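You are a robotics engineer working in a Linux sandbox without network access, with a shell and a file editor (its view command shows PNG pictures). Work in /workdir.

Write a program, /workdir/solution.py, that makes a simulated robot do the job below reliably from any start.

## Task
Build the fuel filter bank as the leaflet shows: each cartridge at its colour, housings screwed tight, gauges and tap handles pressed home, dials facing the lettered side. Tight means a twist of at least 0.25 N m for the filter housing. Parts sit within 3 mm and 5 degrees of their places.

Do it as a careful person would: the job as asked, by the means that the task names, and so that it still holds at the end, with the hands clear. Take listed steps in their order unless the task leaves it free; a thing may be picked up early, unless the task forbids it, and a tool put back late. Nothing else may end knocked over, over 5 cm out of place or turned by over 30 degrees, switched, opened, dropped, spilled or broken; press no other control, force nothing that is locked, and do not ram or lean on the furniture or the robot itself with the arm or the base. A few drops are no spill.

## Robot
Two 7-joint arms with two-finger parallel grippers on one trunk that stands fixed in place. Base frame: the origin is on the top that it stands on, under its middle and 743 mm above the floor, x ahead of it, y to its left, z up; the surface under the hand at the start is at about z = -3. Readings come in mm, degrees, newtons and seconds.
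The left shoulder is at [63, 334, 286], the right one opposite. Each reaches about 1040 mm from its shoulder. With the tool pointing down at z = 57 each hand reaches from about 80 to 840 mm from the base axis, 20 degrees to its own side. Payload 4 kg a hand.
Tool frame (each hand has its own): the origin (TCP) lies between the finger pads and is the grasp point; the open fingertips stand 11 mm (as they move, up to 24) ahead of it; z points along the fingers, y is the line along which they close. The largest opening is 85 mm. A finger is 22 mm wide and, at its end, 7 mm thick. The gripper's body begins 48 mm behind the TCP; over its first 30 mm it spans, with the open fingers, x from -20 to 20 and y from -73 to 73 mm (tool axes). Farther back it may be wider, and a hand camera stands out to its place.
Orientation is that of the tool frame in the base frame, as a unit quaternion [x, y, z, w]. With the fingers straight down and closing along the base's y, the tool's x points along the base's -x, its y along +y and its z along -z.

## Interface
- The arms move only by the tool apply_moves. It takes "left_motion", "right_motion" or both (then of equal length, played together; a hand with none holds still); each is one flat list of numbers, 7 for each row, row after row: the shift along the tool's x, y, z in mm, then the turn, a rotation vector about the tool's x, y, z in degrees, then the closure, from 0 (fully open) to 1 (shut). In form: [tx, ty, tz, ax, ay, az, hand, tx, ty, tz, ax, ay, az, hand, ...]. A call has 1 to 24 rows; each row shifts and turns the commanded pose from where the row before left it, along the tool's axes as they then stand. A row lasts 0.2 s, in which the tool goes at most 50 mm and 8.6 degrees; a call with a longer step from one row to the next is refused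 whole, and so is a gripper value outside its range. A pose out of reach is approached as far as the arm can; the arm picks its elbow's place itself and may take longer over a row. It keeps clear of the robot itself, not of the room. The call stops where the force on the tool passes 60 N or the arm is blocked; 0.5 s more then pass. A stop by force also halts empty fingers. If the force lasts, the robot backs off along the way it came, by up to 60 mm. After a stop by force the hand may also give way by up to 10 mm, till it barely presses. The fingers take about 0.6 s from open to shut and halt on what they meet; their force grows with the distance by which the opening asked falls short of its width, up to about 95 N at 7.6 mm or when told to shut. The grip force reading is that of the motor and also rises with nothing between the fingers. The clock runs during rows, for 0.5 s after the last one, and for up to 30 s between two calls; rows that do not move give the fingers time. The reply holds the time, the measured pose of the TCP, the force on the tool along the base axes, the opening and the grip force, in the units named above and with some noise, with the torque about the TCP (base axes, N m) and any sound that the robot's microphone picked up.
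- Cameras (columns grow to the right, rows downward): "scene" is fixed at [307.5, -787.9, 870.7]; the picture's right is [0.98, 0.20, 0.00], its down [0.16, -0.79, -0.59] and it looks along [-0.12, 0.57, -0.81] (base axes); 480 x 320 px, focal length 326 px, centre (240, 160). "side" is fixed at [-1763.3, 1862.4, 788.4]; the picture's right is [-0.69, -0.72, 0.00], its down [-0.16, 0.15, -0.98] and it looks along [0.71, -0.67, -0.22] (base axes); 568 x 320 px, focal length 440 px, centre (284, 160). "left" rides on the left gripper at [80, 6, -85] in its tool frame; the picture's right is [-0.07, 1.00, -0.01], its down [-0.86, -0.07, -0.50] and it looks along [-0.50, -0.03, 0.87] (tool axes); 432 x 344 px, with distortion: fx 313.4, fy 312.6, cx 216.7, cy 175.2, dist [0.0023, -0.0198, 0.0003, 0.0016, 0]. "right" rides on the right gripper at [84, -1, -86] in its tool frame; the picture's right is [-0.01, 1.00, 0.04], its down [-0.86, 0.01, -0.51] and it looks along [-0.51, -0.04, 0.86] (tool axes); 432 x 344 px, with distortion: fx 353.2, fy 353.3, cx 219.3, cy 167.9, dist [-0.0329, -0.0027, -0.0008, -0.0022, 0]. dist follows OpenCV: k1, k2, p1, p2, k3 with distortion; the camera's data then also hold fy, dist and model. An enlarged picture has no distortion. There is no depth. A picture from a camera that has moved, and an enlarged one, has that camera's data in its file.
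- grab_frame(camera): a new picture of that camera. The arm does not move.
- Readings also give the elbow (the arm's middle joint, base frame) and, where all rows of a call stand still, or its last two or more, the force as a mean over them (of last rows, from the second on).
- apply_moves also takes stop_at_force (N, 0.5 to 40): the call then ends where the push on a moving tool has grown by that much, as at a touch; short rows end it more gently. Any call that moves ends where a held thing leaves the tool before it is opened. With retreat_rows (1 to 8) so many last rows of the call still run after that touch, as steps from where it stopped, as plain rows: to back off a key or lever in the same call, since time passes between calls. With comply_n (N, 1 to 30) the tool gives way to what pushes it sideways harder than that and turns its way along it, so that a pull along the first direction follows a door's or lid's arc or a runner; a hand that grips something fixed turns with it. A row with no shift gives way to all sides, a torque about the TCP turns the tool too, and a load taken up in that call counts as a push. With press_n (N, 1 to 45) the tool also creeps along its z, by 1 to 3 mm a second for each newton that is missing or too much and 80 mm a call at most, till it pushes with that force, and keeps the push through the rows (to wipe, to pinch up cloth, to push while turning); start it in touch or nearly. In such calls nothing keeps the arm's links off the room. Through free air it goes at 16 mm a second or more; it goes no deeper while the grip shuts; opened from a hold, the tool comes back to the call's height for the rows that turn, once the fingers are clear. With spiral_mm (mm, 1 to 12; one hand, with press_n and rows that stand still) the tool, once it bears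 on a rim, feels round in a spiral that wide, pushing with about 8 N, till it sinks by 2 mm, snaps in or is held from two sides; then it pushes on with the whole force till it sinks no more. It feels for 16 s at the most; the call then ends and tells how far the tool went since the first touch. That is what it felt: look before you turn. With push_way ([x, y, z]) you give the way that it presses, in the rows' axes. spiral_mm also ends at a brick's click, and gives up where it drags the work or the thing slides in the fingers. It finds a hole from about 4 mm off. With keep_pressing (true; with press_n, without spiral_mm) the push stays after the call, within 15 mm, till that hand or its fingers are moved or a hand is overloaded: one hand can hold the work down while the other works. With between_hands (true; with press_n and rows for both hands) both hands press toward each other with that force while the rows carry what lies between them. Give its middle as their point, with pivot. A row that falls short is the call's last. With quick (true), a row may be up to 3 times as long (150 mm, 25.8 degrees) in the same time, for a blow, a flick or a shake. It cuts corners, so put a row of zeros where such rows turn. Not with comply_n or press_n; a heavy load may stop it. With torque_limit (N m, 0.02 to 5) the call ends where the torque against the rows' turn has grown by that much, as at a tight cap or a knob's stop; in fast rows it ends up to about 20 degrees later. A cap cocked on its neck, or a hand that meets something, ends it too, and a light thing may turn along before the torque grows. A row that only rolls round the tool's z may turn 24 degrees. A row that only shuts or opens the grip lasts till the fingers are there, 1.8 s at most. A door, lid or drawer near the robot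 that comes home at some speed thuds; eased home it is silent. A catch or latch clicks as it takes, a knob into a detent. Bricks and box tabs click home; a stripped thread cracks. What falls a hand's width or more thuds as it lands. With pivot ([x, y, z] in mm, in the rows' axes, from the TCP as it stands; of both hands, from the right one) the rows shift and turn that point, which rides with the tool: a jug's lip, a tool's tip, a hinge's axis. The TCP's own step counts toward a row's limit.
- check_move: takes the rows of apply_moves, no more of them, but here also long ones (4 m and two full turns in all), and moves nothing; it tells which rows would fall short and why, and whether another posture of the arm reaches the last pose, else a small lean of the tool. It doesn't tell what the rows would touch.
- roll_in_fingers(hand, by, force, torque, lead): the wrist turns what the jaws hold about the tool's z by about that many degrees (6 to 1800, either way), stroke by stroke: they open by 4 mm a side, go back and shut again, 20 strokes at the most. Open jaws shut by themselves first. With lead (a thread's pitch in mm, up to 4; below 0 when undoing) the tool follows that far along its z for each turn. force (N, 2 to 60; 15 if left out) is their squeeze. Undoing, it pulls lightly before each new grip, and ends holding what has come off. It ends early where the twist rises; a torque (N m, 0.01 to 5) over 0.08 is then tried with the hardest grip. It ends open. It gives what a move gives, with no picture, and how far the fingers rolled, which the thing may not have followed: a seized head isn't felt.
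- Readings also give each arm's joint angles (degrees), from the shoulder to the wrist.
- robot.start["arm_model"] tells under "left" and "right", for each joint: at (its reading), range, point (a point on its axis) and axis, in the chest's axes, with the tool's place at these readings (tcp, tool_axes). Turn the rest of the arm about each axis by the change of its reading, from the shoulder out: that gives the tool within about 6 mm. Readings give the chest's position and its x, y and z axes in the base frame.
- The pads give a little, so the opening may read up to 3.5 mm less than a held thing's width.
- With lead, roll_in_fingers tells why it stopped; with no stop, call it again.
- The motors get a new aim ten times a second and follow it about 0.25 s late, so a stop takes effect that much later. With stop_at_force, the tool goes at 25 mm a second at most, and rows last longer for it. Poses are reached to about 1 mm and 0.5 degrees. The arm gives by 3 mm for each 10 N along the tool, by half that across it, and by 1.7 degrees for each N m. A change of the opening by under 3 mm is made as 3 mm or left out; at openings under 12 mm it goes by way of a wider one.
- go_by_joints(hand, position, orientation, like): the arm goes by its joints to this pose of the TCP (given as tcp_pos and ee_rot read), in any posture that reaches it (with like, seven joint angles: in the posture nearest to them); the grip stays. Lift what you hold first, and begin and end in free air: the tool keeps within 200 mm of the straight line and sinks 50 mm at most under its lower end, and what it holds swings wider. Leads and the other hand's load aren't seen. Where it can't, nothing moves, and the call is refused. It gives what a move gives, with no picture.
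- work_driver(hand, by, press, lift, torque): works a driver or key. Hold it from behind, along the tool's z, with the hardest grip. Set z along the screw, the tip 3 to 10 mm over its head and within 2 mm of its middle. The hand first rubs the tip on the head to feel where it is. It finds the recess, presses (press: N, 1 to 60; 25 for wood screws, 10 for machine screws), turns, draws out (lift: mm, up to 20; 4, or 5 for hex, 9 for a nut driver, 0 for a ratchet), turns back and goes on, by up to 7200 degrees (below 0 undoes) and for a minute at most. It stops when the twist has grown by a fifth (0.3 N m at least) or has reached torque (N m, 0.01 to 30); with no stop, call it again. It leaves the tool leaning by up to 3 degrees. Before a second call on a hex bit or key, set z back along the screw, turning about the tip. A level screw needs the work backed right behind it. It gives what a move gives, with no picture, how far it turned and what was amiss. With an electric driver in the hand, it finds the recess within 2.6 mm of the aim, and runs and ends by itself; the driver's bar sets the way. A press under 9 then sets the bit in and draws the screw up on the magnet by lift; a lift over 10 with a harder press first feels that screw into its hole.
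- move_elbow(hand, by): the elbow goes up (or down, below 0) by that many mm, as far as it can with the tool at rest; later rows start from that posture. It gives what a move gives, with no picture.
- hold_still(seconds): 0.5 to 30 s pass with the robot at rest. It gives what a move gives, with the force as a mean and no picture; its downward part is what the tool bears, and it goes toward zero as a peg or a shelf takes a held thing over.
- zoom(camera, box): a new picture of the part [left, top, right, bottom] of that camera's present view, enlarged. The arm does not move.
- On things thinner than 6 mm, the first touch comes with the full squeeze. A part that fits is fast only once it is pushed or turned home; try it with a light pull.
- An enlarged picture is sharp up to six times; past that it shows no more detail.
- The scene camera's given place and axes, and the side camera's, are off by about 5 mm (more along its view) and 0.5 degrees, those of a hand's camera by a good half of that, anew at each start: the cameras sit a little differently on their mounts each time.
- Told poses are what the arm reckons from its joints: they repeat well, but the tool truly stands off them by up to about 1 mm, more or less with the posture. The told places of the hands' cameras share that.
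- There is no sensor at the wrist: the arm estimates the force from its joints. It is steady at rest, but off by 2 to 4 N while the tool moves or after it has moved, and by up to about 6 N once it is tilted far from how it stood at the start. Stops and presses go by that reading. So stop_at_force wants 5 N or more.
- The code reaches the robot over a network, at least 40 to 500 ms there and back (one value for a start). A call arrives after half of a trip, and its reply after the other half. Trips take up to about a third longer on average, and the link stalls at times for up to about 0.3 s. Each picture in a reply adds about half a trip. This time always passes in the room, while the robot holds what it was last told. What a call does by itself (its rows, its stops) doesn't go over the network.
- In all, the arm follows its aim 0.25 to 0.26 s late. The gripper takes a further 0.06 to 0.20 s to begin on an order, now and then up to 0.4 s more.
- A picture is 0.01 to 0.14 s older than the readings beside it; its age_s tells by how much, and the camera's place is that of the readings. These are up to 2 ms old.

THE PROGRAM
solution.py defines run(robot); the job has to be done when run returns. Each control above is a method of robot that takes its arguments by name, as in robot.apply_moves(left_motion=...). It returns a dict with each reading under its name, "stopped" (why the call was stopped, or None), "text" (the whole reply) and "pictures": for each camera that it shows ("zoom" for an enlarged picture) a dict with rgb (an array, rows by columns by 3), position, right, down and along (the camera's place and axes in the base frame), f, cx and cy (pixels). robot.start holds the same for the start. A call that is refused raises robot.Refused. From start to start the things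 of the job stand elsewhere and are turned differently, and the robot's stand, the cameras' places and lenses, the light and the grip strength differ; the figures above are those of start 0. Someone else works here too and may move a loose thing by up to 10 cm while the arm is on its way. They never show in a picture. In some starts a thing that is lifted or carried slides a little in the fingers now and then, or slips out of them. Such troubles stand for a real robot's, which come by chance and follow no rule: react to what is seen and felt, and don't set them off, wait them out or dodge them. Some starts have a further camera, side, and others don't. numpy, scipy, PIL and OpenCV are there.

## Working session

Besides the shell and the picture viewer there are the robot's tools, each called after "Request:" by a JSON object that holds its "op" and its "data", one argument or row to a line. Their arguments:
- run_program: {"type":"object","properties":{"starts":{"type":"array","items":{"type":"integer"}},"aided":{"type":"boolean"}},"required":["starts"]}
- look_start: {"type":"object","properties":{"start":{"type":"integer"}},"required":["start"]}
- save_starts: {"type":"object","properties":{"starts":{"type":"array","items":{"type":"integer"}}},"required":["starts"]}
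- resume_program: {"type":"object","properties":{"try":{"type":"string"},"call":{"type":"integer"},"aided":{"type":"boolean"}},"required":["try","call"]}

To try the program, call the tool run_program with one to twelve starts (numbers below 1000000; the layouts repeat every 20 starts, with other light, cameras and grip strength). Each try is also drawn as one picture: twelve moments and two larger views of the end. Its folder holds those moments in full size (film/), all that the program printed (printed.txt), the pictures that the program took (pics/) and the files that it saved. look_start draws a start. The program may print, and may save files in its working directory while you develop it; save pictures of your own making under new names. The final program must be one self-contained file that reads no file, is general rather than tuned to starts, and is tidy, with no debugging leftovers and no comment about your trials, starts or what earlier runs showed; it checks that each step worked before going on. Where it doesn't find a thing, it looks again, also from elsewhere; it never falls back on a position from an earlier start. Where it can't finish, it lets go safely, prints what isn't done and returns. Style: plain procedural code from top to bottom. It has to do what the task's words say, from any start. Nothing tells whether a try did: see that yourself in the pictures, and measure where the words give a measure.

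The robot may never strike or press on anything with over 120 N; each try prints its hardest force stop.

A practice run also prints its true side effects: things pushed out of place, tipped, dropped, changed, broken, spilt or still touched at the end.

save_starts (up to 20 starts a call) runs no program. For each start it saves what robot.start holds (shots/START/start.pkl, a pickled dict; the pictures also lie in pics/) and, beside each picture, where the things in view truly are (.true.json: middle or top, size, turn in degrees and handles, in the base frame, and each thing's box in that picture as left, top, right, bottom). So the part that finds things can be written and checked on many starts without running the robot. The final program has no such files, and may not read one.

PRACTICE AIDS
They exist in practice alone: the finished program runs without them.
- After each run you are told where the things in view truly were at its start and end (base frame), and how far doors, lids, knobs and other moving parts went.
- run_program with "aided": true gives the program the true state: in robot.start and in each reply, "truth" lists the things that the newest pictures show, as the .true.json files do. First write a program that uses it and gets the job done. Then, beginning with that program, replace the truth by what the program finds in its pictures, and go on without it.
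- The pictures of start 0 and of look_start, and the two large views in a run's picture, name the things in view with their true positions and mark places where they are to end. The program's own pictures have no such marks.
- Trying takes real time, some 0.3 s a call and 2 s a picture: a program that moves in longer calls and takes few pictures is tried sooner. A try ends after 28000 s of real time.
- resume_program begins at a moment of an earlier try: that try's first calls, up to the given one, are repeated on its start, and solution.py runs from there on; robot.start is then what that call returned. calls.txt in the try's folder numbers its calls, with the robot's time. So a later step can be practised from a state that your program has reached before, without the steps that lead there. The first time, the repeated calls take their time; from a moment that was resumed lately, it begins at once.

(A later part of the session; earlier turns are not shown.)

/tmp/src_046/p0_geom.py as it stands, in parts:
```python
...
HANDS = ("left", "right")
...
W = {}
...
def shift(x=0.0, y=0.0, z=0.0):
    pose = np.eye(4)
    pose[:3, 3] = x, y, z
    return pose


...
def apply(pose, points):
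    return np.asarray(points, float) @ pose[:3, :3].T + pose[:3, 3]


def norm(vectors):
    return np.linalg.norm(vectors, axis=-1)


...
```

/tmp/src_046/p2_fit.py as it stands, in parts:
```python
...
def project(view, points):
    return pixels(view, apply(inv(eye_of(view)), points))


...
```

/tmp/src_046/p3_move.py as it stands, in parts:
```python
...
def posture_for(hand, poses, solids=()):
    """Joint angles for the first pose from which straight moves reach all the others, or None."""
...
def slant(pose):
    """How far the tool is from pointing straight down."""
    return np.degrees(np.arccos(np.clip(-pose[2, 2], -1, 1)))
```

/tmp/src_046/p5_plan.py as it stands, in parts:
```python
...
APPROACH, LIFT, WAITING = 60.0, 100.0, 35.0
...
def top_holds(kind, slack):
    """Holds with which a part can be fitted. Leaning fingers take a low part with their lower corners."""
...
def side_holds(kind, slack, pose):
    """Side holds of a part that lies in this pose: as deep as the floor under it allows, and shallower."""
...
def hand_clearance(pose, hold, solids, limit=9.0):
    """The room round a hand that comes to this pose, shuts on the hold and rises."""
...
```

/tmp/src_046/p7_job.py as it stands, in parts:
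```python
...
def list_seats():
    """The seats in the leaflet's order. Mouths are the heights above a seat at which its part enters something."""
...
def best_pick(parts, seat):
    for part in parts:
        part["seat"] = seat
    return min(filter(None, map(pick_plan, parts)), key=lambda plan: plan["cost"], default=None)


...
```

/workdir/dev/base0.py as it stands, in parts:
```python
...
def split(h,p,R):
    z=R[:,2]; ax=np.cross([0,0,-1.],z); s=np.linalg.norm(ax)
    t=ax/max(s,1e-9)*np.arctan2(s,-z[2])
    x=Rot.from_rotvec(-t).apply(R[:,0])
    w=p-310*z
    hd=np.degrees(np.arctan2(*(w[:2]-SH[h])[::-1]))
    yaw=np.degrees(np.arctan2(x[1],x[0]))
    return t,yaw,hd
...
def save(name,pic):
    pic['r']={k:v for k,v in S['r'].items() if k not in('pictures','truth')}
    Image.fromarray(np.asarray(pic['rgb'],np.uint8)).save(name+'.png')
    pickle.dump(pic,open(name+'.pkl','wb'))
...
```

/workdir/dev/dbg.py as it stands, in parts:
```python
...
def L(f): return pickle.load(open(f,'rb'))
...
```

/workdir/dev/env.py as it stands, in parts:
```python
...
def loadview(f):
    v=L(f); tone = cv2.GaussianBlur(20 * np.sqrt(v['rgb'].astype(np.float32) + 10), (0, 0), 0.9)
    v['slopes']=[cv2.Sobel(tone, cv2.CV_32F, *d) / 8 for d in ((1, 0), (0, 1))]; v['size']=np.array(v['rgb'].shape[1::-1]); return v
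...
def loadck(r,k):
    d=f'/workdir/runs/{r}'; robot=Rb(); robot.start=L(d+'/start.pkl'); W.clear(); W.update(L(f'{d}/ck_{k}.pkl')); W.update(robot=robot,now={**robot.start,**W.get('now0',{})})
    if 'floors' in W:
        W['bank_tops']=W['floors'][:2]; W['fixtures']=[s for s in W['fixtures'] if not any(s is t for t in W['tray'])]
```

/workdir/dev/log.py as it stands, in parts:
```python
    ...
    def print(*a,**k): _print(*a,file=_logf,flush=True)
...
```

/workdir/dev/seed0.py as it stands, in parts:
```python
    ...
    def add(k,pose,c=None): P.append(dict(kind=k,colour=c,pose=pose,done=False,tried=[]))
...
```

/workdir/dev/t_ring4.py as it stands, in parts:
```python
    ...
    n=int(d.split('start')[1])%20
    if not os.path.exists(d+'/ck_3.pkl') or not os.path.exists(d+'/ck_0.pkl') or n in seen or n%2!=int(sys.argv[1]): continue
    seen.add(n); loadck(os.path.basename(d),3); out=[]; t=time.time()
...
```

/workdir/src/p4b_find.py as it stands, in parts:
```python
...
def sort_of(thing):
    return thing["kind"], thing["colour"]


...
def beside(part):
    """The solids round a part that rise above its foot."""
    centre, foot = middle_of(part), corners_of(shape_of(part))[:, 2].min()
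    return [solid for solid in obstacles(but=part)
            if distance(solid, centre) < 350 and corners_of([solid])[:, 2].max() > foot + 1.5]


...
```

Request:
{"op": "run_program", "data": {
  "starts": [140,141,142,143,145,147,149,151]
}}

```text
start 140: the program ran to its end; ended at 2551 s after 1308 calls; force stops 0; side effects: none; picture: runs/047_start140/film.png
truly, at the start (base frame, mm): seal ring middle [206.0, -330.0, 16.0], turned 70.0 degrees; core tube middle [360.0, -326.0, 39.0], turned -168.0 degrees; coarse cartridge middle [388.0, 305.0, 30.0], turned 51.0 degrees; end plug middle [220.0, -141.0, 10.0], turned -14.0 degrees; seal ring middle [207.0, -399.0, 16.0], turned 102.0 degrees; core tube middle [395.0, -404.0, 39.0], turned 104.0 degrees; medium cartridge middle [301.0, 187.0, 30.0], turned -146.0 degrees; end plug middle [475.0, -514.0, 10.0], turned 169.0 degrees; seal ring middle [202.0, -475.0, 16.0], turned 94.0 degrees; core tube middle [371.0, -479.0, 39.0], turned -7.0 degrees; fine cartridge middle [429.0, 239.0, 30.0], turned 20.0 degrees; end plug middle [360.0, -161.0, 10.0], turned -41.0 degrees; filter housing middle [308.0, 428.0, 47.0], turned -115.0 degrees; filter housing middle [556.0, 261.0, 21.0], turned 138.0 degrees; filter housing middle [410.0, 153.0, 21.0], turned -70.0 degrees; pressure gauge middle [305.0, -328.0, 16.0], turned 2.0 degrees
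truly, at the end (base frame, mm): seal ring middle [279.0, -117.0, 33.0], turned -157.0 degrees; core tube middle [265.0, 34.0, 78.0], turned -57.0 degrees; coarse cartridge middle [265.0, 35.0, 78.0], turned -48.0 degrees; end plug middle [272.0, -41.0, 112.0], turned -6.0 degrees; seal ring middle [266.0, 35.0, 33.0], turned -101.0 degrees; core tube middle [272.0, -41.0, 78.0], turned -135.0 degrees; medium cartridge middle [272.0, -41.0, 78.0], turned -98.0 degrees; end plug middle [265.0, 34.0, 112.0], turned -20.0 degrees; seal ring middle [272.0, -42.0, 33.0], turned -147.0 degrees; core tube middle [279.0, -117.0, 78.0], turned 133.0 degrees; fine cartridge middle [279.0, -117.0, 78.0], turned 14.0 degrees; end plug middle [279.0, -117.0, 112.0], turned 114.0 degrees; filter housing middle [279.0, -118.0, 84.0], turned 172.0 degrees; filter housing middle [272.0, -42.0, 84.0], turned 138.0 degrees; filter housing middle [265.0, 34.0, 84.0], turned 140.0 degrees; pressure gauge middle [308.0, -172.0, 65.0], turned -85.0 degrees
Look: DROP ring [ 179. -359.  115.]
Setback with a ring: dropped.
Setback with a ring: a part lies otherwise than it seemed.
Look: DROP tube [ 360. -315.  107.]
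Setback with a tube: dropped.
Look: DROP cartridge [328. 168.  97.]
Setback with a cartridge: dropped.
Look: DROP plug [ 360. -143.   98.]
Setback with a plug: dropped.
Setback with a plug: a part lies otherwise than it seemed.
Look: DROP housing [327. 449.  98.]
Setback with a housing: dropped.
Look: DROP handle [412.  -9. 108.]
Setback with a handle: dropped.
Look: DROP gauge [ 277. -294.  115.]
Setback with a gauge: dropped.
The filter bank is built.
 wall 3841 MB 362

start 141: the program ran to its end; ended at 2833 s after 1503 calls; force stops 0; side effects: none; picture: runs/047_start141/film.png
truly, at the start (base frame, mm): seal ring middle [242.0, -397.0, 13.0], turned 76.0 degrees; core tube middle [443.0, -434.0, 37.0], turned 154.0 degrees; coarse cartridge middle [329.0, 93.0, 28.0], turned 85.0 degrees; end plug middle [334.0, -298.0, 7.0], turned 51.0 degrees; seal ring middle [230.0, -468.0, 13.0], turned 68.0 degrees; core tube middle [414.0, -506.0, 37.0], turned -110.0 degrees; medium cartridge middle [441.0, 55.0, 28.0], turned -146.0 degrees; end plug middle [429.0, -295.0, 7.0], turned 63.0 degrees; seal ring middle [221.0, -542.0, 13.0], turned 91.0 degrees; core tube middle [378.0, -584.0, 37.0], turned -15.0 degrees; fine cartridge middle [304.0, 251.0, 28.0], turned 145.0 degrees; end plug middle [160.0, -310.0, 7.0], turned -164.0 degrees; filter housing middle [433.0, 386.0, 18.0], turned 169.0 degrees; filter housing middle [513.0, 198.0, 18.0], turned -37.0 degrees; filter housing middle [440.0, -44.0, 18.0], turned 85.0 degrees; pressure gauge middle [456.0, -480.0, 9.0], turned -16.0 degrees
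truly, at the end (base frame, mm): seal ring middle [281.0, -195.0, 31.0], turned 45.0 degrees; core tube middle [297.0, -37.0, 78.0], turned 178.0 degrees; coarse cartridge middle [297.0, -37.0, 78.0], turned 127.0 degrees; end plug middle [281.0, -195.0, 114.0], turned 63.0 degrees; seal ring middle [297.0, -38.0, 31.0], turned -149.0 degrees; core tube middle [280.0, -196.0, 78.0], turned -42.0 degrees; medium cartridge middle [289.0, -117.0, 78.0], turned -85.0 degrees; end plug middle [297.0, -37.0, 114.0], turned 151.0 degrees; seal ring middle [289.0, -116.0, 31.0], turned -179.0 degrees; core tube middle [289.0, -117.0, 78.0], turned 50.0 degrees; fine cartridge middle [280.0, -196.0, 78.0], turned 44.0 degrees; end plug middle [289.0, -117.0, 114.0], turned -176.0 degrees; filter housing middle [280.0, -196.0, 84.0], turned -103.0 degrees; filter housing middle [297.0, -37.0, 84.0], turned 91.0 degrees; filter housing middle [288.0, -116.0, 84.0], turned 90.0 degrees; pressure gauge middle [300.0, -257.0, 64.0], turned -97.0 degrees
Look: DROP ring [ 259. -404.  111.]
Setback with a ring: dropped.
Setback with a ring: a part lies otherwise than it seemed.
Look: DROP tube [ 403. -497.  102.]
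Setback with a tube: dropped.
Setback with a tube: the left hand missed the tube.
Look: DROP cartridge [309.  90.  94.]
Setback with a cartridge: dropped.
Look: DROP plug [ 353. -315.   93.]
Setback with a plug: dropped.
Setback with a plug: the left arm was stopped (stopped (left hand): the held thing left the tool; the commanded pose is now the measured one).
Setback with a plug: a part lies otherwise than it seemed.
Setback with a plug: the left arm was stopped (stopped (left hand): the held thing left the tool; the commanded pose is now the measured one).
Setback with a plug: a part lies otherwise than it seemed.
Look: DROP housing [436. 130.  60.]
Setback with a housing: dropped.
Look: DROP handle [437.  63. 106.]
Setback with a handle: dropped.
Setback with a handle: a part lies otherwise than it seemed.
Look: DROP gauge [ 512. -482.   99.]
Setback with a gauge: dropped.
The filter bank is built.
 wall 4104 MB 364

start 142: the program ran to its end; ended at 1945 s after 1053 calls; force stops 0; side effects: fb plug2 on the floor; picture: runs/047_start142/film.png
truly, at the start (base frame, mm): seal ring middle [320.0, -525.0, 13.0], turned 121.0 degrees; core tube middle [526.0, -464.0, 40.0], turned -120.0 degrees; coarse cartridge middle [278.0, 127.0, 29.0], turned -11.0 degrees; end plug middle [569.0, -506.0, 6.0], turned 107.0 degrees; seal ring middle [330.0, -599.0, 13.0], turned -83.0 degrees; core tube middle [517.0, -544.0, 40.0], turned 97.0 degrees; medium cartridge middle [333.0, 196.0, 29.0], turned -174.0 degrees; end plug middle [212.0, -385.0, 6.0], turned 48.0 degrees; seal ring middle [353.0, -681.0, 13.0], turned -73.0 degrees; core tube middle [525.0, -641.0, 40.0], turned 155.0 degrees; fine cartridge middle [236.0, 54.0, 29.0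], turned -56.0 degrees; end plug middle [349.0, -399.0, 13.0], turned 112.0 degrees; filter housing middle [233.0, 312.0, 19.0], turned 2.0 degrees; filter housing middle [397.0, 132.0, 49.0], turned -87.0 degrees; filter housing middle [404.0, 16.0, 19.0], turned -42.0 degrees; pressure gauge middle [455.0, -417.0, 3.0], turned -48.0 degrees
truly, at the end (base frame, mm): seal ring middle [285.0, -120.0, 33.0], turned 174.0 degrees; core tube middle [304.0, -296.0, 85.0], turned 132.0 degrees; coarse cartridge middle [285.0, -121.0, 85.0], turned 41.0 degrees; end plug middle [285.0, -121.0, 124.0], turned 136.0 degrees; seal ring middle [294.0, -209.0, 33.0], turned -12.0 degrees; core tube middle [285.0, -121.0, 85.0], turned -127.0 degrees; medium cartridge middle [294.0, -209.0, 85.0], turned 76.0 degrees; end plug middle [294.0, -209.0, 124.0], turned 104.0 degrees; seal ring middle [303.0, -296.0, 33.0], turned 27.0 degrees; core tube middle [294.0, -208.0, 85.0], turned -61.0 degrees; fine cartridge middle [304.0, -295.0, 85.0], turned 166.0 degrees; filter housing middle [233.0, 312.0, 19.0], turned 2.0 degrees; filter housing middle [397.0, 132.0, 49.0], turned -87.0 degrees; filter housing middle [404.0, 16.0, 19.0], turned -42.0 degrees; pressure gauge middle [455.0, -417.0, 3.0], turned -48.0 degrees; red tap handle middle [76.0, 177.0, 0.0], turned 63.0 degrees
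Look: DROP ring [ 318. -524.  113.]
Setback with a ring: dropped.
Look: DROP tube [ 552. -479.  102.]
Setback with a tube: dropped.
Look: DROP cartridge [298. 100.  92.]
Setback with a cartridge: dropped.
Look: DROP plug [ 374. -371.   99.]
Setback with a plug: dropped.
Setback with a plug: none is to be found.
Not done: plug, housing, housing, housing, red handle, green handle, gauge, gauge.
 wall 2923 MB 375

start 143: the program ran to its end; ended at 2505 s after 1257 calls; force stops 0; side effects: none; picture: runs/047_start143/film.png
truly, at the start (base frame, mm): seal ring middle [236.0, -324.0, 11.0], turned -81.0 degrees; core tube middle [399.0, -303.0, 34.0], turned 139.0 degrees; coarse cartridge middle [390.0, 392.0, 25.0], turned 29.0 degrees; end plug middle [132.0, -145.0, 5.0], turned 83.0 degrees; seal ring middle [252.0, -391.0, 11.0], turned -57.0 degrees; core tube middle [407.0, -348.0, 34.0], turned -94.0 degrees; medium cartridge middle [173.0, 311.0, 25.0], turned -95.0 degrees; end plug middle [398.0, -76.0, 5.0], turned 147.0 degrees; seal ring middle [256.0, -458.0, 11.0], turned 115.0 degrees; core tube middle [428.0, -450.0, 34.0], turned -172.0 degrees; fine cartridge middle [208.0, 201.0, 25.0], turned -21.0 degrees; end plug middle [225.0, -241.0, 5.0], turned -130.0 degrees; filter housing middle [276.0, 453.0, 16.0], turned -6.0 degrees; filter housing middle [406.0, 310.0, 16.0], turned -25.0 degrees; filter housing middle [474.0, 167.0, 16.0], turned 101.0 degrees; pressure gauge middle [337.0, -394.0, 11.0], turned 176.0 degrees
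truly, at the end (base frame, mm): seal ring middle [274.0, -126.0, 28.0], turned -27.0 degrees; core tube middle [286.0, 26.0, 73.0], turned -116.0 degrees; coarse cartridge middle [286.0, 27.0, 73.0], turned -80.0 degrees; end plug middle [275.0, -125.0, 107.0], turned 71.0 degrees; seal ring middle [286.0, 27.0, 28.0], turned 61.0 degrees; core tube middle [281.0, -50.0, 73.0], turned -5.0 degrees; medium cartridge middle [281.0, -50.0, 73.0], turned -91.0 degrees; end plug middle [286.0, 27.0, 107.0], turned -155.0 degrees; core tube middle [275.0, -125.0, 73.0], turned -61.0 degrees; fine cartridge middle [275.0, -125.0, 73.0], turned -4.0 degrees; filter housing middle [275.0, -126.0, 79.0], turned 21.0 degrees; filter housing middle [280.0, -50.0, 79.0], turned 11.0 degrees; filter housing middle [286.0, 26.0, 79.0], turned 11.0 degrees; pressure gauge middle [295.0, -184.0, 60.0], turned -94.0 degrees; red tap handle middle [266.0, 84.0, 50.0], turned -95.0 degrees; pressure gauge middle [314.0, 81.0, 60.0], turned -95.0 degrees
Look: DROP ring [ 208. -332.  110.]
Setback with a ring: dropped.
Setback with a ring: a part lies otherwise than it seemed.
Look: DROP tube [ 434. -340.  103.]
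Setback with a tube: dropped.
Look: DROP cartridge [369. 408.  93.]
Setback with a cartridge: dropped.
Look: DROP plug [ 148. -154.   94.]
Setback with a plug: dropped.
Look: DROP housing [340. 307. 116.]
Setback with a housing: dropped.
Look: DROP handle [406. -51. 107.]
Setback with a handle: dropped.
Look: DROP gauge [ 305. -402.  111.]
Setback with a gauge: dropped.
The filter bank is built.
 wall 3763 MB 360

start 145: the program ran to its end; ended at 2914 s after 1439 calls; force stops 0; side effects: none; picture: runs/047_start145/film.png
truly, at the start (base frame, mm): seal ring middle [189.0, -248.0, 16.0], turned -73.0 degrees; core tube middle [376.0, -263.0, 39.0], turned 127.0 degrees; coarse cartridge middle [194.0, 248.0, 30.0], turned -150.0 degrees; end plug middle [329.0, -199.0, 10.0], turned 122.0 degrees; seal ring middle [187.0, -315.0, 16.0], turned -92.0 degrees; core tube middle [349.0, -342.0, 39.0], turned 175.0 degrees; medium cartridge middle [296.0, 202.0, 30.0], turned 41.0 degrees; end plug middle [125.0, -268.0, 10.0], turned -26.0 degrees; seal ring middle [194.0, -386.0, 16.0], turned 100.0 degrees; core tube middle [357.0, -374.0, 39.0], turned -78.0 degrees; fine cartridge middle [189.0, 503.0, 30.0], turned 170.0 degrees; end plug middle [296.0, -393.0, 19.0], turned 21.0 degrees; filter housing middle [333.0, 398.0, 21.0], turned -100.0 degrees; filter housing middle [455.0, 324.0, 21.0], turned 110.0 degrees; filter housing middle [417.0, 133.0, 21.0], turned -116.0 degrees; pressure gauge middle [270.0, -281.0, 16.0], turned -49.0 degrees
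truly, at the end (base frame, mm): seal ring middle [250.0, -83.0, 33.0], turned -168.0 degrees; core tube middle [267.0, 70.0, 79.0], turned 142.0 degrees; coarse cartridge middle [267.0, 70.0, 79.0], turned -134.0 degrees; end plug middle [250.0, -83.0, 113.0], turned 159.0 degrees; seal ring middle [267.0, 69.0, 33.0], turned 9.0 degrees; core tube middle [259.0, -7.0, 79.0], turned -91.0 degrees; medium cartridge middle [259.0, -7.0, 79.0], turned 65.0 degrees; end plug middle [259.0, -7.0, 113.0], turned -82.0 degrees; seal ring middle [259.0, -7.0, 33.0], turned -138.0 degrees; core tube middle [250.0, -83.0, 79.0], turned 29.0 degrees; fine cartridge middle [250.0, -83.0, 79.0], turned 137.0 degrees; end plug middle [268.0, 70.0, 113.0], turned 144.0 degrees; filter housing middle [249.0, -83.0, 84.0], turned 103.0 degrees; filter housing middle [267.0, 70.0, 84.0], turned 116.0 degrees; filter housing middle [258.0, -7.0, 84.0], turned 113.0 degrees; pressure gauge middle [267.0, -142.0, 65.0], turned -97.0 degrees
Setback with a ring: a part lies otherwise than it seemed.
Look: DROP ring [ 180. -361.  113.]
Setback with a ring: dropped.
Setback with a tube: a part is no longer where it was.
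Look: DROP tube [ 352. -355.  107.]
Setback with a tube: dropped.
Look: DROP cartridge [195. 481.  97.]
Setback with a cartridge: dropped.
Look: DROP plug [ 320. -184.   98.]
Setback with a plug: dropped.
Setback with a plug: a part lies otherwise than it seemed.
Look: DROP housing [319. 347. 123.]
Setback with a housing: dropped.
Look: DROP handle [105. 125. 104.]
Setback with a handle: dropped.
Setback with a handle: the right arm was stopped (stopped (right hand): the held thing left the tool; the commanded pose is now the measured one).
Look: DROP gauge [384. -27.  87.]
Setback with a gauge: dropped.
The filter bank is built.
 wall 4162 MB 339

start 147: the program ran to its end; ended at 2851 s after 1321 calls; force stops 0; side effects: none; picture: runs/047_start147/film.png
truly, at the start (base frame, mm): seal ring middle [191.0, -311.0, 21.0], turned -77.0 degrees; core tube middle [386.0, -273.0, 47.0], turned -178.0 degrees; coarse cartridge middle [235.0, 350.0, 36.0], turned -157.0 degrees; end plug middle [158.0, -254.0, 14.0], turned 69.0 degrees; seal ring middle [219.0, -382.0, 21.0], turned -67.0 degrees; core tube middle [421.0, -327.0, 47.0], turned -35.0 degrees; medium cartridge middle [340.0, 239.0, 36.0], turned -108.0 degrees; end plug middle [209.0, -106.0, 14.0], turned -133.0 degrees; seal ring middle [244.0, -465.0, 21.0], turned -52.0 degrees; core tube middle [410.0, -404.0, 47.0], turned 23.0 degrees; fine cartridge middle [329.0, 319.0, 36.0], turned -46.0 degrees; end plug middle [410.0, -165.0, 14.0], turned 152.0 degrees; filter housing middle [225.0, 483.0, 26.0], turned -82.0 degrees; filter housing middle [447.0, 436.0, 26.0], turned -146.0 degrees; filter housing middle [418.0, 129.0, 26.0], turned 44.0 degrees; pressure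 gauge middle [560.0, -278.0, 10.0], turned 137.0 degrees
truly, at the end (base frame, mm): core tube middle [283.0, 90.0, 90.0], turned -69.0 degrees; coarse cartridge middle [284.0, 90.0, 90.0], turned -112.0 degrees; end plug middle [292.0, 4.0, 128.0], turned 43.0 degrees; medium cartridge middle [291.0, 5.0, 90.0], turned -64.0 degrees; end plug middle [283.0, 89.0, 128.0], turned -81.0 degrees; seal ring middle [299.0, -80.0, 39.0], turned 82.0 degrees; core tube middle [299.0, -79.0, 90.0], turned 36.0 degrees; fine cartridge middle [299.0, -79.0, 90.0], turned 14.0 degrees; filter housing middle [299.0, -80.0, 96.0], turned 38.0 degrees; filter housing middle [291.0, 5.0, 96.0], turned 125.0 degrees; filter housing middle [283.0, 89.0, 96.0], turned 124.0 degrees; pressure gauge middle [304.0, 155.0, 75.0], turned -85.0 degrees; red tap handle middle [251.0, 150.0, 64.0], turned 96.0 degrees; pressure gauge middle [332.0, -140.0, 75.0], turned -85.0 degrees; green tap handle middle [278.0, -145.0, 64.0], turned -85.0 degrees; filter parts board middle [307.0, -358.0, 15.0], turned -72.0 degrees
Look: DROP ring [ 207. -292.  118.]
Setback with a ring: dropped.
Setback with a ring: the left hand missed the ring.
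Look: DROP tube [ 405. -279.  110.]
Setback with a tube: dropped.
Setback with a tube: the right arm was stopped (stopped in row 7 (right hand): the held thing left the tool; the commanded pose is now the measured one).
Look: DROP cartridge [346. 235. 100.]
Setback with a cartridge: dropped.
Look: DROP plug [ 432. -152.   99.]
Setback with a plug: dropped.
Look: DROP housing [249. 434. 127.]
Setback with a housing: dropped.
Look: DROP handle [403. -53. 175.]
Setback with a handle: dropped.
Look: DROP gauge [ 304. -420.  121.]
Setback with a gauge: dropped.
The filter bank is built.
 wall 4085 MB 339

start 149: the program ran to its end; ended at 2629 s after 1247 calls; force stops 0; side effects: none; picture: runs/047_start149/film.png
truly, at the start (base frame, mm): seal ring middle [251.0, -248.0, 11.0], turned 82.0 degrees; core tube middle [407.0, -296.0, 34.0], turned 134.0 degrees; coarse cartridge middle [238.0, 532.0, 25.0], turned 3.0 degrees; end plug middle [124.0, -139.0, 5.0], turned 158.0 degrees; seal ring middle [234.0, -314.0, 11.0], turned -96.0 degrees; core tube middle [405.0, -371.0, 34.0], turned 21.0 degrees; medium cartridge middle [315.0, 244.0, 25.0], turned -162.0 degrees; end plug middle [185.0, -129.0, 5.0], turned 148.0 degrees; seal ring middle [213.0, -381.0, 11.0], turned -95.0 degrees; core tube middle [360.0, -411.0, 34.0], turned -137.0 degrees; fine cartridge middle [178.0, 242.0, 25.0], turned -11.0 degrees; end plug middle [327.0, -185.0, 5.0], turned -61.0 degrees; filter housing middle [361.0, 402.0, 16.0], turned 88.0 degrees; filter housing middle [467.0, 301.0, 16.0], turned 9.0 degrees; filter housing middle [416.0, 233.0, 42.0], turned -98.0 degrees; pressure gauge middle [408.0, -210.0, 2.0], turned -128.0 degrees
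truly, at the end (base frame, mm): seal ring middle [255.0, -60.0, 28.0], turned 163.0 degrees; core tube middle [265.0, 91.0, 73.0], turned -147.0 degrees; coarse cartridge middle [265.0, 91.0, 73.0], turned 176.0 degrees; end plug middle [254.0, -61.0, 107.0], turned -103.0 degrees; seal ring middle [265.0, 92.0, 28.0], turned 8.0 degrees; core tube middle [259.0, 16.0, 73.0], turned 125.0 degrees; medium cartridge middle [260.0, 16.0, 73.0], turned -144.0 degrees; end plug middle [265.0, 90.0, 107.0], turned 144.0 degrees; seal ring middle [260.0, 15.0, 28.0], turned 18.0 degrees; core tube middle [254.0, -60.0, 73.0], turned -34.0 degrees; fine cartridge middle [255.0, -61.0, 73.0], turned 4.0 degrees; end plug middle [260.0, 17.0, 107.0], turned -7.0 degrees; filter housing middle [259.0, 16.0, 78.0], turned -166.0 degrees; filter housing middle [254.0, -60.0, 78.0], turned 152.0 degrees; filter housing middle [265.0, 91.0, 78.0], turned -179.0 degrees; pressure gauge middle [293.0, 146.0, 59.0], turned -93.0 degrees
Look: DROP ring [ 261. -265.  109.]
Setback with a ring: dropped.
Setback with a ring: a part lies otherwise than it seemed.
Setback with a ring: a part lies otherwise than it seemed.
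Setback with a ring: a part lies otherwise than it seemed.
Setback with a ring: a part lies otherwise than it seemed.
Look: DROP tube [ 402. -379.  102.]
Setback with a tube: dropped.
Look: DROP cartridge [306. 263.  92.]
Setback with a cartridge: dropped.
Look: DROP plug [ 126. -119.   92.]
Setback with a plug: dropped.
Look: DROP housing [525. 328. 117.]
Setback with a housing: dropped.
Look: DROP handle [ 85. 220.  92.]
Setback with a handle: dropped.
Look: DROP gauge [ 449. -210.  100.]
Setback with a gauge: dropped.
The filter bank is built.
 wall 3861 MB 335

start 151: the program ran to its end; ended at 2514 s after 1209 calls; force stops 0; side effects: none; picture: runs/047_start151/film.png
truly, at the start (base frame, mm): seal ring middle [109.0, -652.0, 13.0], turned -56.0 degrees; core tube middle [253.0, -553.0, 38.0], turned -125.0 degrees; coarse cartridge middle [398.0, -213.0, 28.0], turned -132.0 degrees; end plug middle [327.0, -302.0, 7.0], turned 66.0 degrees; seal ring middle [137.0, -724.0, 13.0], turned -76.0 degrees; core tube middle [320.0, -645.0, 38.0], turned 137.0 degrees; medium cartridge middle [271.0, 130.0, 28.0], turned 37.0 degrees; end plug middle [223.0, -538.0, 7.0], turned 33.0 degrees; seal ring middle [171.0, -787.0, 13.0], turned 94.0 degrees; core tube middle [329.0, -726.0, 38.0], turned 177.0 degrees; fine cartridge middle [236.0, 1.0, 28.0], turned -34.0 degrees; end plug middle [429.0, -832.0, 7.0], turned -97.0 degrees; filter housing middle [435.0, 118.0, 19.0], turned 21.0 degrees; filter housing middle [386.0, 17.0, 19.0], turned 178.0 degrees; filter housing middle [439.0, -92.0, 19.0], turned 17.0 degrees; pressure gauge middle [490.0, -654.0, 3.0], turned 157.0 degrees
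truly, at the end (base frame, mm): seal ring middle [265.0, -422.0, 31.0], turned -51.0 degrees; coarse cartridge middle [262.0, -261.0, 79.0], turned -108.0 degrees; end plug middle [264.0, -341.0, 115.0], turned 63.0 degrees; seal ring middle [264.0, -341.0, 31.0], turned 17.0 degrees; medium cartridge middle [264.0, -342.0, 79.0], turned 30.0 degrees; end plug middle [263.0, -260.0, 115.0], turned 111.0 degrees; seal ring middle [262.0, -260.0, 31.0], turned -160.0 degrees; fine cartridge middle [265.0, -422.0, 79.0], turned -38.0 degrees; end plug middle [266.0, -422.0, 115.0], turned 102.0 degrees; filter housing middle [262.0, -260.0, 85.0], turned 30.0 degrees; filter housing middle [263.0, -341.0, 85.0], turned 23.0 degrees; filter housing middle [265.0, -422.0, 85.0], turned 168.0 degrees; pressure gauge middle [490.0, -654.0, 3.0], turned 157.0 degrees; red tap handle middle [235.0, -201.0, 54.0], turned -89.0 degrees; pressure gauge middle [519.0, -699.0, 3.0], turned 24.0 degrees; green tap handle middle [454.0, -114.0, 2.0], turned 154.0 degrees
Look: DROP ring [ 121. -652.  112.]
Setback with a ring: dropped.
Setback with a ring: the right hand missed the ring.
Look: DROP tube [ 283. -559.  103.]
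Setback with a tube: dropped.
Setback with a tube: a part lies otherwise than it seemed.
Look: DROP cartridge [ 397. -239.   93.]
Setback with a cartridge: dropped.
Look: DROP plug [ 437. -838.   93.]
Setback with a plug: dropped.
Setback with a plug: a part lies otherwise than it seemed.
Look: DROP housing [439.  96.  58.]
Setback with a housing: dropped.
Look: DROP handle [396.   5. 109.]
Setback with a handle: dropped.
Not done: green handle, gauge, gauge.
 wall 3671 MB 365
```

```bash
cd /workdir; grep -n -A70 "DROP handle" runs/047_start151/log.txt | grep -v "^[0-9]*-   #" | cut -c1-260; ls runs/047_start151/fits | tail -12
```

```text
1286:Look: DROP handle [396.   5. 109.]
1290-Setback with a handle: dropped.
1298-  LOG candidate ('handle', 'green') [ 455. -117.    2.] 0.69
1301-  LOG confirm handle [ 455. -117.    2.] [0.96] [ 0.5  2.1 -0.2] [-0.  0.  5.]
1304-  LOG confirm handle [ 455. -115.    2.] [0.94] [-0.1 -0.  -0.1] [-0.  0.  0.]
1307-  LOG confirm handle [ 455. -115.    1.] [0.96] [-0.  -0.  -0.1] [-0.  0.  0.]
1310-  LOG confirm handle [ 455. -115.    1.] [0.96] [ 0.  -0.  -0.1] [-0.  0.  0.]
1313-  LOG confirm handle [ 455. -115.    1.] [0.97] [ 0.  -0.  -0.1] [-0.  0.  0.]
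1316-  LOG confirm handle [ 455. -115.    1.] [0.95] [-0. -0. -0.] [-0.  0.  0.]
1319-  LOG confirm handle [ 455. -115.    1.] [0.94] [0.1 0.  0.1] [-0.  0. -0.]
1322-  LOG confirm handle [ 455. -115.    1.] [0.95] [-0.  0.  0.] [-0.  0.  0.]
1325-  LOG confirm handle [ 455. -115.    1.] [0.96] [-0. -0. -0.] [-0. -0. -0.]
1328-Not done: green handle, gauge, gauge.
1143_079_inhand.png
1147_080_inhand.png
1163_081_inhand.png
1179_confirm.png
1182_confirm.png
1185_confirm.png
1188_confirm.png
1191_confirm.png
1194_confirm.png
1197_confirm.png
1200_confirm.png
1203_confirm.png
```

```bash
cd /workdir && cat > /tmp/t2.py <<'E'
exec(open('/workdir/dev/env.py').read())
from PIL import Image
r='046'
fs=sorted(glob.glob('/workdir/runs/047_start151/views/*.pkl'))
fs=[f for f in fs if 1165<int(f[-8:-4])<1180]; print(fs)
Image.fromarray(np.hstack([loadview(f)['rgb'] for f in fs[:2]]+[np.array(Image.open('/workdir/runs/047_start151/fits/1203_confirm.png').resize((432,344)))])).save('/tmp/a.png')
loadck('047_start151',16)
part,pose=L('/workdir/runs/047_start151/views/1203.part'); part['pose']=pose
print(pose.round(2)); print([ (s['pose'][:3,3].round(),s['half'].round()) for s in W['leaflet']])
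W['parts']=[p for p in W['parts'] if sort_of(p)!=sort_of(part)]+[part]
for seat in (list_seats()[16],None):
    pl=best_pick([part],seat); print(pl and (pl['cost'],pl['hand']))
around=beside(part)
for slack in (16,7):
  for hold in top_holds('handle',slack)+side_holds('handle',slack,pose):
    at=pose@hold['pose']
    if slant(at)<50: print(slack,hold['top'],round(hold['width']),hold['spin'],hold['tilt'],round(slant(at)),round(hand_clearance(at,hold,around),1),[posture_for(h,[at@shift(z=-APPROACH),at,shift(z=LIFT)@at]) is not None for h in HANDS])
E
python3 /tmp/t2.py | head -70
```

```text
['/workdir/runs/047_start151/views/1173.pkl', '/workdir/runs/047_start151/views/1176.pkl', '/workdir/runs/047_start151/views/1179.pkl']
[[   0.9     0.     -0.44  460.65]
 [  -0.44    0.01   -0.9  -103.31]
 [   0.      1.      0.01    1.18]
 [   0.      0.      0.      1.  ]]
[(array([ 545., -366.,  125.]), array([210., 152.,   1.])), (array([ 545., -366.,  125.]), array([242., 152.,   1.])), (array([ 586., -363.,   48.]), array([242.,  54.,  54.]))]
None
None
16 False 45 90 90 0 -7.7 [True, True]
16 False 45 90 90 0 -7.7 [True, True]
16 False 45 90 90 0 -7.8 [True, True]
16 False 45 90 105 15 -9.0 [True, True]
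16 False 45 90 105 15 -8.3 [True, True]
16 False 45 90 75 15 -0.9 [True, True]
16 False 45 90 75 15 -1.0 [True, True]
16 False 45 90 120 30 -7.7 [True, True]
16 False 45 90 120 30 -8.5 [True, True]
16 False 45 90 60 30 -0.8 [True, True]
16 False 45 90 60 30 -1.1 [True, True]
16 False 45 90 135 45 -3.4 [True, True]
16 False 45 90 135 45 -1.6 [True, True]
16 False 45 270 -90 0 -7.7 [True, True]
16 False 45 270 -90 0 -7.7 [True, True]
16 False 45 270 -90 0 -7.8 [True, True]
16 False 45 270 -105 15 -9.0 [True, True]
16 False 45 270 -105 15 -8.3 [True, True]
16 False 45 270 -75 15 -0.9 [True, True]
16 False 45 270 -75 15 -1.0 [True, True]
16 False 45 270 -120 30 -7.7 [True, True]
16 False 45 270 -120 30 -8.5 [True, True]
16 False 45 270 -60 30 -0.8 [True, True]
16 False 45 270 -60 30 -1.1 [True, True]
16 False 45 270 -135 45 -3.4 [True, True]
16 False 45 270 -135 45 -1.6 [True, True]
16 False 16 90 90 0 -6.7 [True, True]
16 False 16 90 90 0 -6.7 [True, True]
16 False 16 90 90 0 -6.7 [True, True]
16 False 16 270 -90 0 -6.7 [True, True]
16 False 16 270 -90 0 -6.7 [True, True]
16 False 16 270 -90 0 -6.7 [True, True]
16 False 27 90 90 0 -3.7 [True, True]
16 False 27 90 90 0 -1.0 [True, True]
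16 False 27 90 105 15 -0.6 [True, True]
16 False 27 90 75 15 -31.8 [True, True]
16 False 27 90 120 30 -0.7 [True, True]
16 False 27 90 60 30 -48.0 [False, False]
16 False 27 90 135 45 -0.9 [True, True]
16 False 27 270 -90 0 -1.0 [True, True]
16 False 27 270 -90 0 -0.6 [True, True]
16 False 27 270 -105 15 -0.6 [True, True]
16 False 27 270 -75 15 -14.9 [True, True]
16 False 27 270 -120 30 -0.7 [True, True]
16 False 27 270 -60 30 -29.5 [False, False]
16 False 27 270 -135 45 -0.9 [True, True]
7 False 45 90 90 0 -7.7 [True, True]
7 False 45 90 90 0 -7.7 [True, True]
7 False 45 90 90 0 -7.8 [True, True]
7 False 45 90 105 15 -9.0 [True, True]
7 False 45 90 105 15 -8.3 [True, True]
7 False 45 90 75 15 -0.9 [True, True]
7 False 45 90 75 15 -1.0 [True, True]
7 False 45 90 120 30 -7.7 [True, True]
7 False 45 90 120 30 -8.5 [True, True]
7 False 45 90 60 30 -0.8 [True, True]
7 False 45 90 60 30 -1.1 [True, True]
7 False 45 90 135 45 -0.1 [True, True]
7 False 45 90 135 45 -0.5 [True, True]
7 False 45 270 -90 0 -7.7 [True, True]
7 False 45 270 -90 0 -7.7 [True, True]
7 False 45 270 -90 0 -7.8 [True, True]
```

View /tmp/a.png

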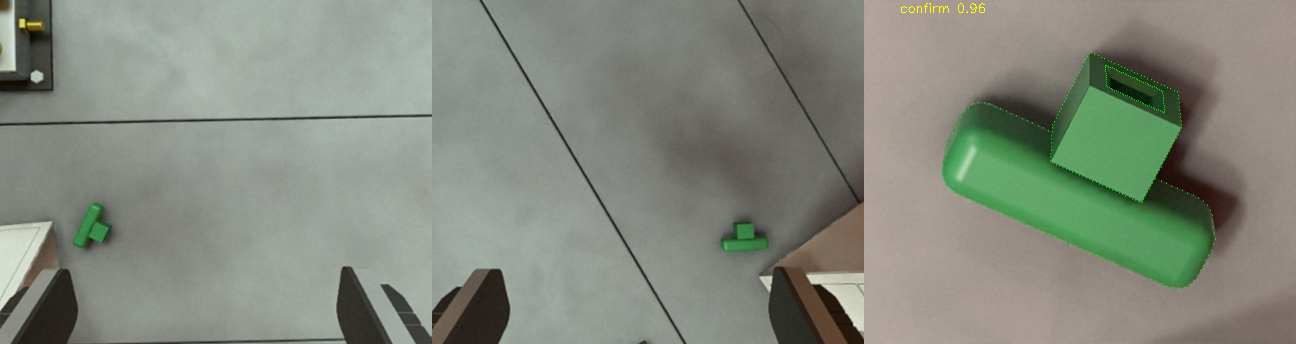

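```bash
cd /workdir && cat > /tmp/t2.py <<'E'
exec(open('/workdir/dev/env.py').read())
from PIL import Image
tiles=[]
for d in sorted(glob.glob('/workdir/runs/04[067]_*')):
    r=d.split('/')[-1]
    if not os.path.exists(d+'/ck_0.pkl'): continue
    loadck(r,0); s=W['leaflet'][0]; h=s['half']
    V=[L(f) for f in sorted(glob.glob(d+'/views/*.pkl'))[:40]]
    for v in V: v['size']=np.array(v['rgb'].shape[1::-1])
    print(r,s['pose'][:3,3].round(),h.round(),round(W['scale'],3))
    for side in (-1,1):
        P=apply(s['pose'],(side*h[0],-h[1],0))
        c=[(norm(project(v,P)-(216,130)),i) for i,v in enumerate(V) if v['f']<400]
        v=V[min(c)[1]]; im=v['rgb'].copy()
        im=cv2.resize(im,None,fx=2,fy=2)
        q=project(v,apply(s['pose'],[(side*(h[0]-60),-h[1],0),(side*h[0],-h[1],0),(side*h[0],-h[1]+60,0)]))*2
        cv2.polylines(im,[q.astype(np.int32)],False,(0,255,0),1)
        t=cv2.getRectSubPix(im,(170,170),tuple(map(float,q[1]))); cv2.putText(t,r[-3:],(2,12),0,0.4,(255,255,0)); tiles.append(t)
while len(tiles)%10: tiles.append(tiles[0]*0)
Image.fromarray(np.vstack([np.hstack(tiles[i:i+10]) for i in range(0,len(tiles),10)])).save('/tmp/a.png')
E
python3 /tmp/t2.py
```

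```text
040_start103 [ 604. -155.  116.] [197. 142.   1.] 0.997
040_start106 [631. 313. 125.] [208. 151.   1.] 1.053
040_start109 [594.  78. 122.] [207. 150.   1.] 0.993
040_start111 [ 546. -370.  128.] [215. 155.   1.] 1.058
040_start116 [ 572. -103.  123.] [210. 152.   1.] 1.035
040_start117 [595. -61. 130.] [221. 160.   1.] 1.046
040_start118 [ 591. -132.  120.] [203. 147.   1.] 1.012
040_start119 [565. 421. 129.] [216. 156.   1.] 1.046
046_start108 [591. -26. 119.] [199. 144.   1.] 1.072
046_start110 [565. 183. 129.] [207. 150.   1.] 1.065
046_start112 [581. -31. 121.] [195. 141.   1.] 1.022
046_start113 [586.   0. 108.] [183. 132.   1.] 1.007
046_start115 [573. -44. 109.] [183. 132.   1.] 1.113
046_start124 [577.  12. 109.] [188. 136.   1.] 1.042
046_start126 [631. 313. 125.] [208. 151.   1.] 1.053
047_start140 [599. -50. 120.] [196. 142.   1.] 1.0
047_start141 [703.  79. 124.] [209. 151.   1.] 1.046
047_start142 [607. -88. 108.] [186. 135.   1.] 1.15
047_start143 [ 607. -158.  118.] [201. 145.   1.] 0.996
047_start145 [557. -13. 132.] [215. 155.   1.] 1.003
047_start147 [603.  43. 123.] [197. 142.   1.] 1.111
047_start149 [597.  84. 123.] [209. 151.   1.] 0.993
047_start151 [ 545. -366.  125.] [210. 152.   1.] 1.057
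```

View /tmp/a.png

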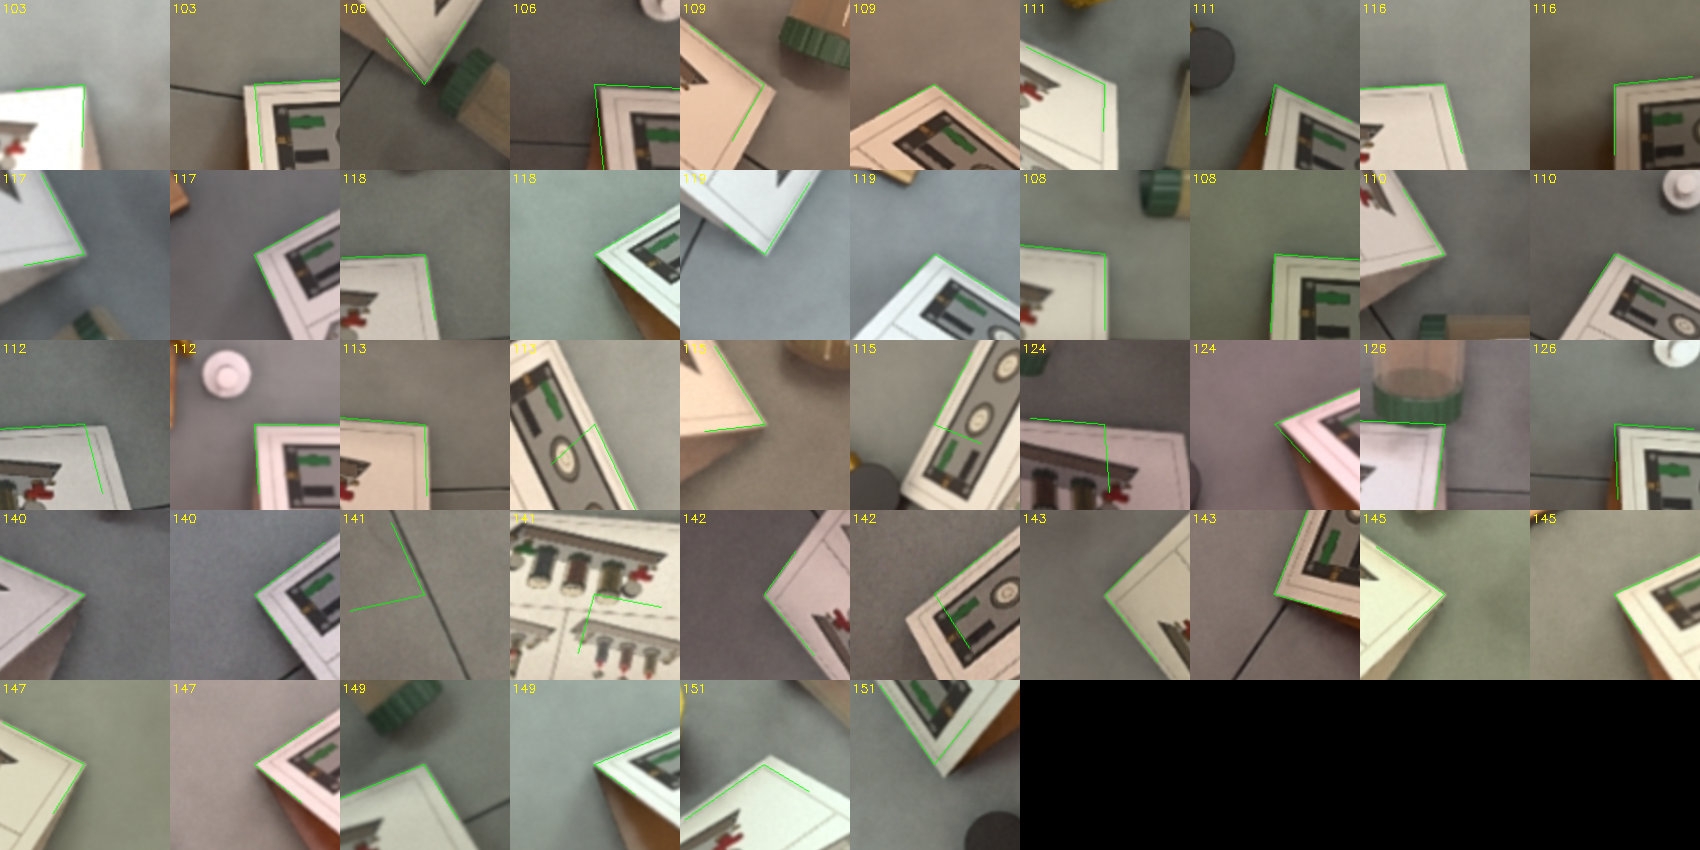

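```bash
cd /workdir; ls shots | tr '\n' ' '; python3 - <<'E'
import json,glob
names=set()
for f in glob.glob('/workdir/shots/*/pics/*.true.json'):
    d=json.load(open(f))
    for t in (d if isinstance(d,list) else d.get('things',[])): names.add(t['name'])
print(names)
E
cat > /tmp/t2.py <<'E'
exec(open('/workdir/dev/env.py').read())
from PIL import Image
rows=[]
for r in ('047_start141','046_start113','046_start124'):
    d='/workdir/runs/'+r
    loadck(r,0); s=W['leaflet'][0]; h=s['half']
    V=[loadview(f) for f in sorted(glob.glob(d+'/views/*.pkl'))[:40]]
    P=np.array([520,W['bank'][1,3],60.])
    V=sorted([v for v in V if v['f']<400],key=lambda v:norm(project(v,P)-(216,130)))[:4]
    t=[]
    for v in V:
        im=v['rgb'].copy(); q=project(v,apply(s['pose'],[(a*h[0],b*h[1],0) for a,b in((1,1),(1,-1),(-1,-1),(-1,1))]))
        cv2.polylines(im,[q.astype(np.int32)],True,(0,255,0),1); t.append(im)
    rows.append(np.hstack(t))
Image.fromarray(np.vstack(rows)).save('/tmp/a.png')
E
python3 /tmp/t2.py
```

```text
0 1 10 11 12 13 14 15 16 17 18 19 2 3 4 5 6 7 8 9 {'end plug', 'seal ring', 'fine cartridge', 'pressure gauge', 'filter housing', 'core tube', 'coarse cartridge', 'medium cartridge', 'red tap handle'}
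```

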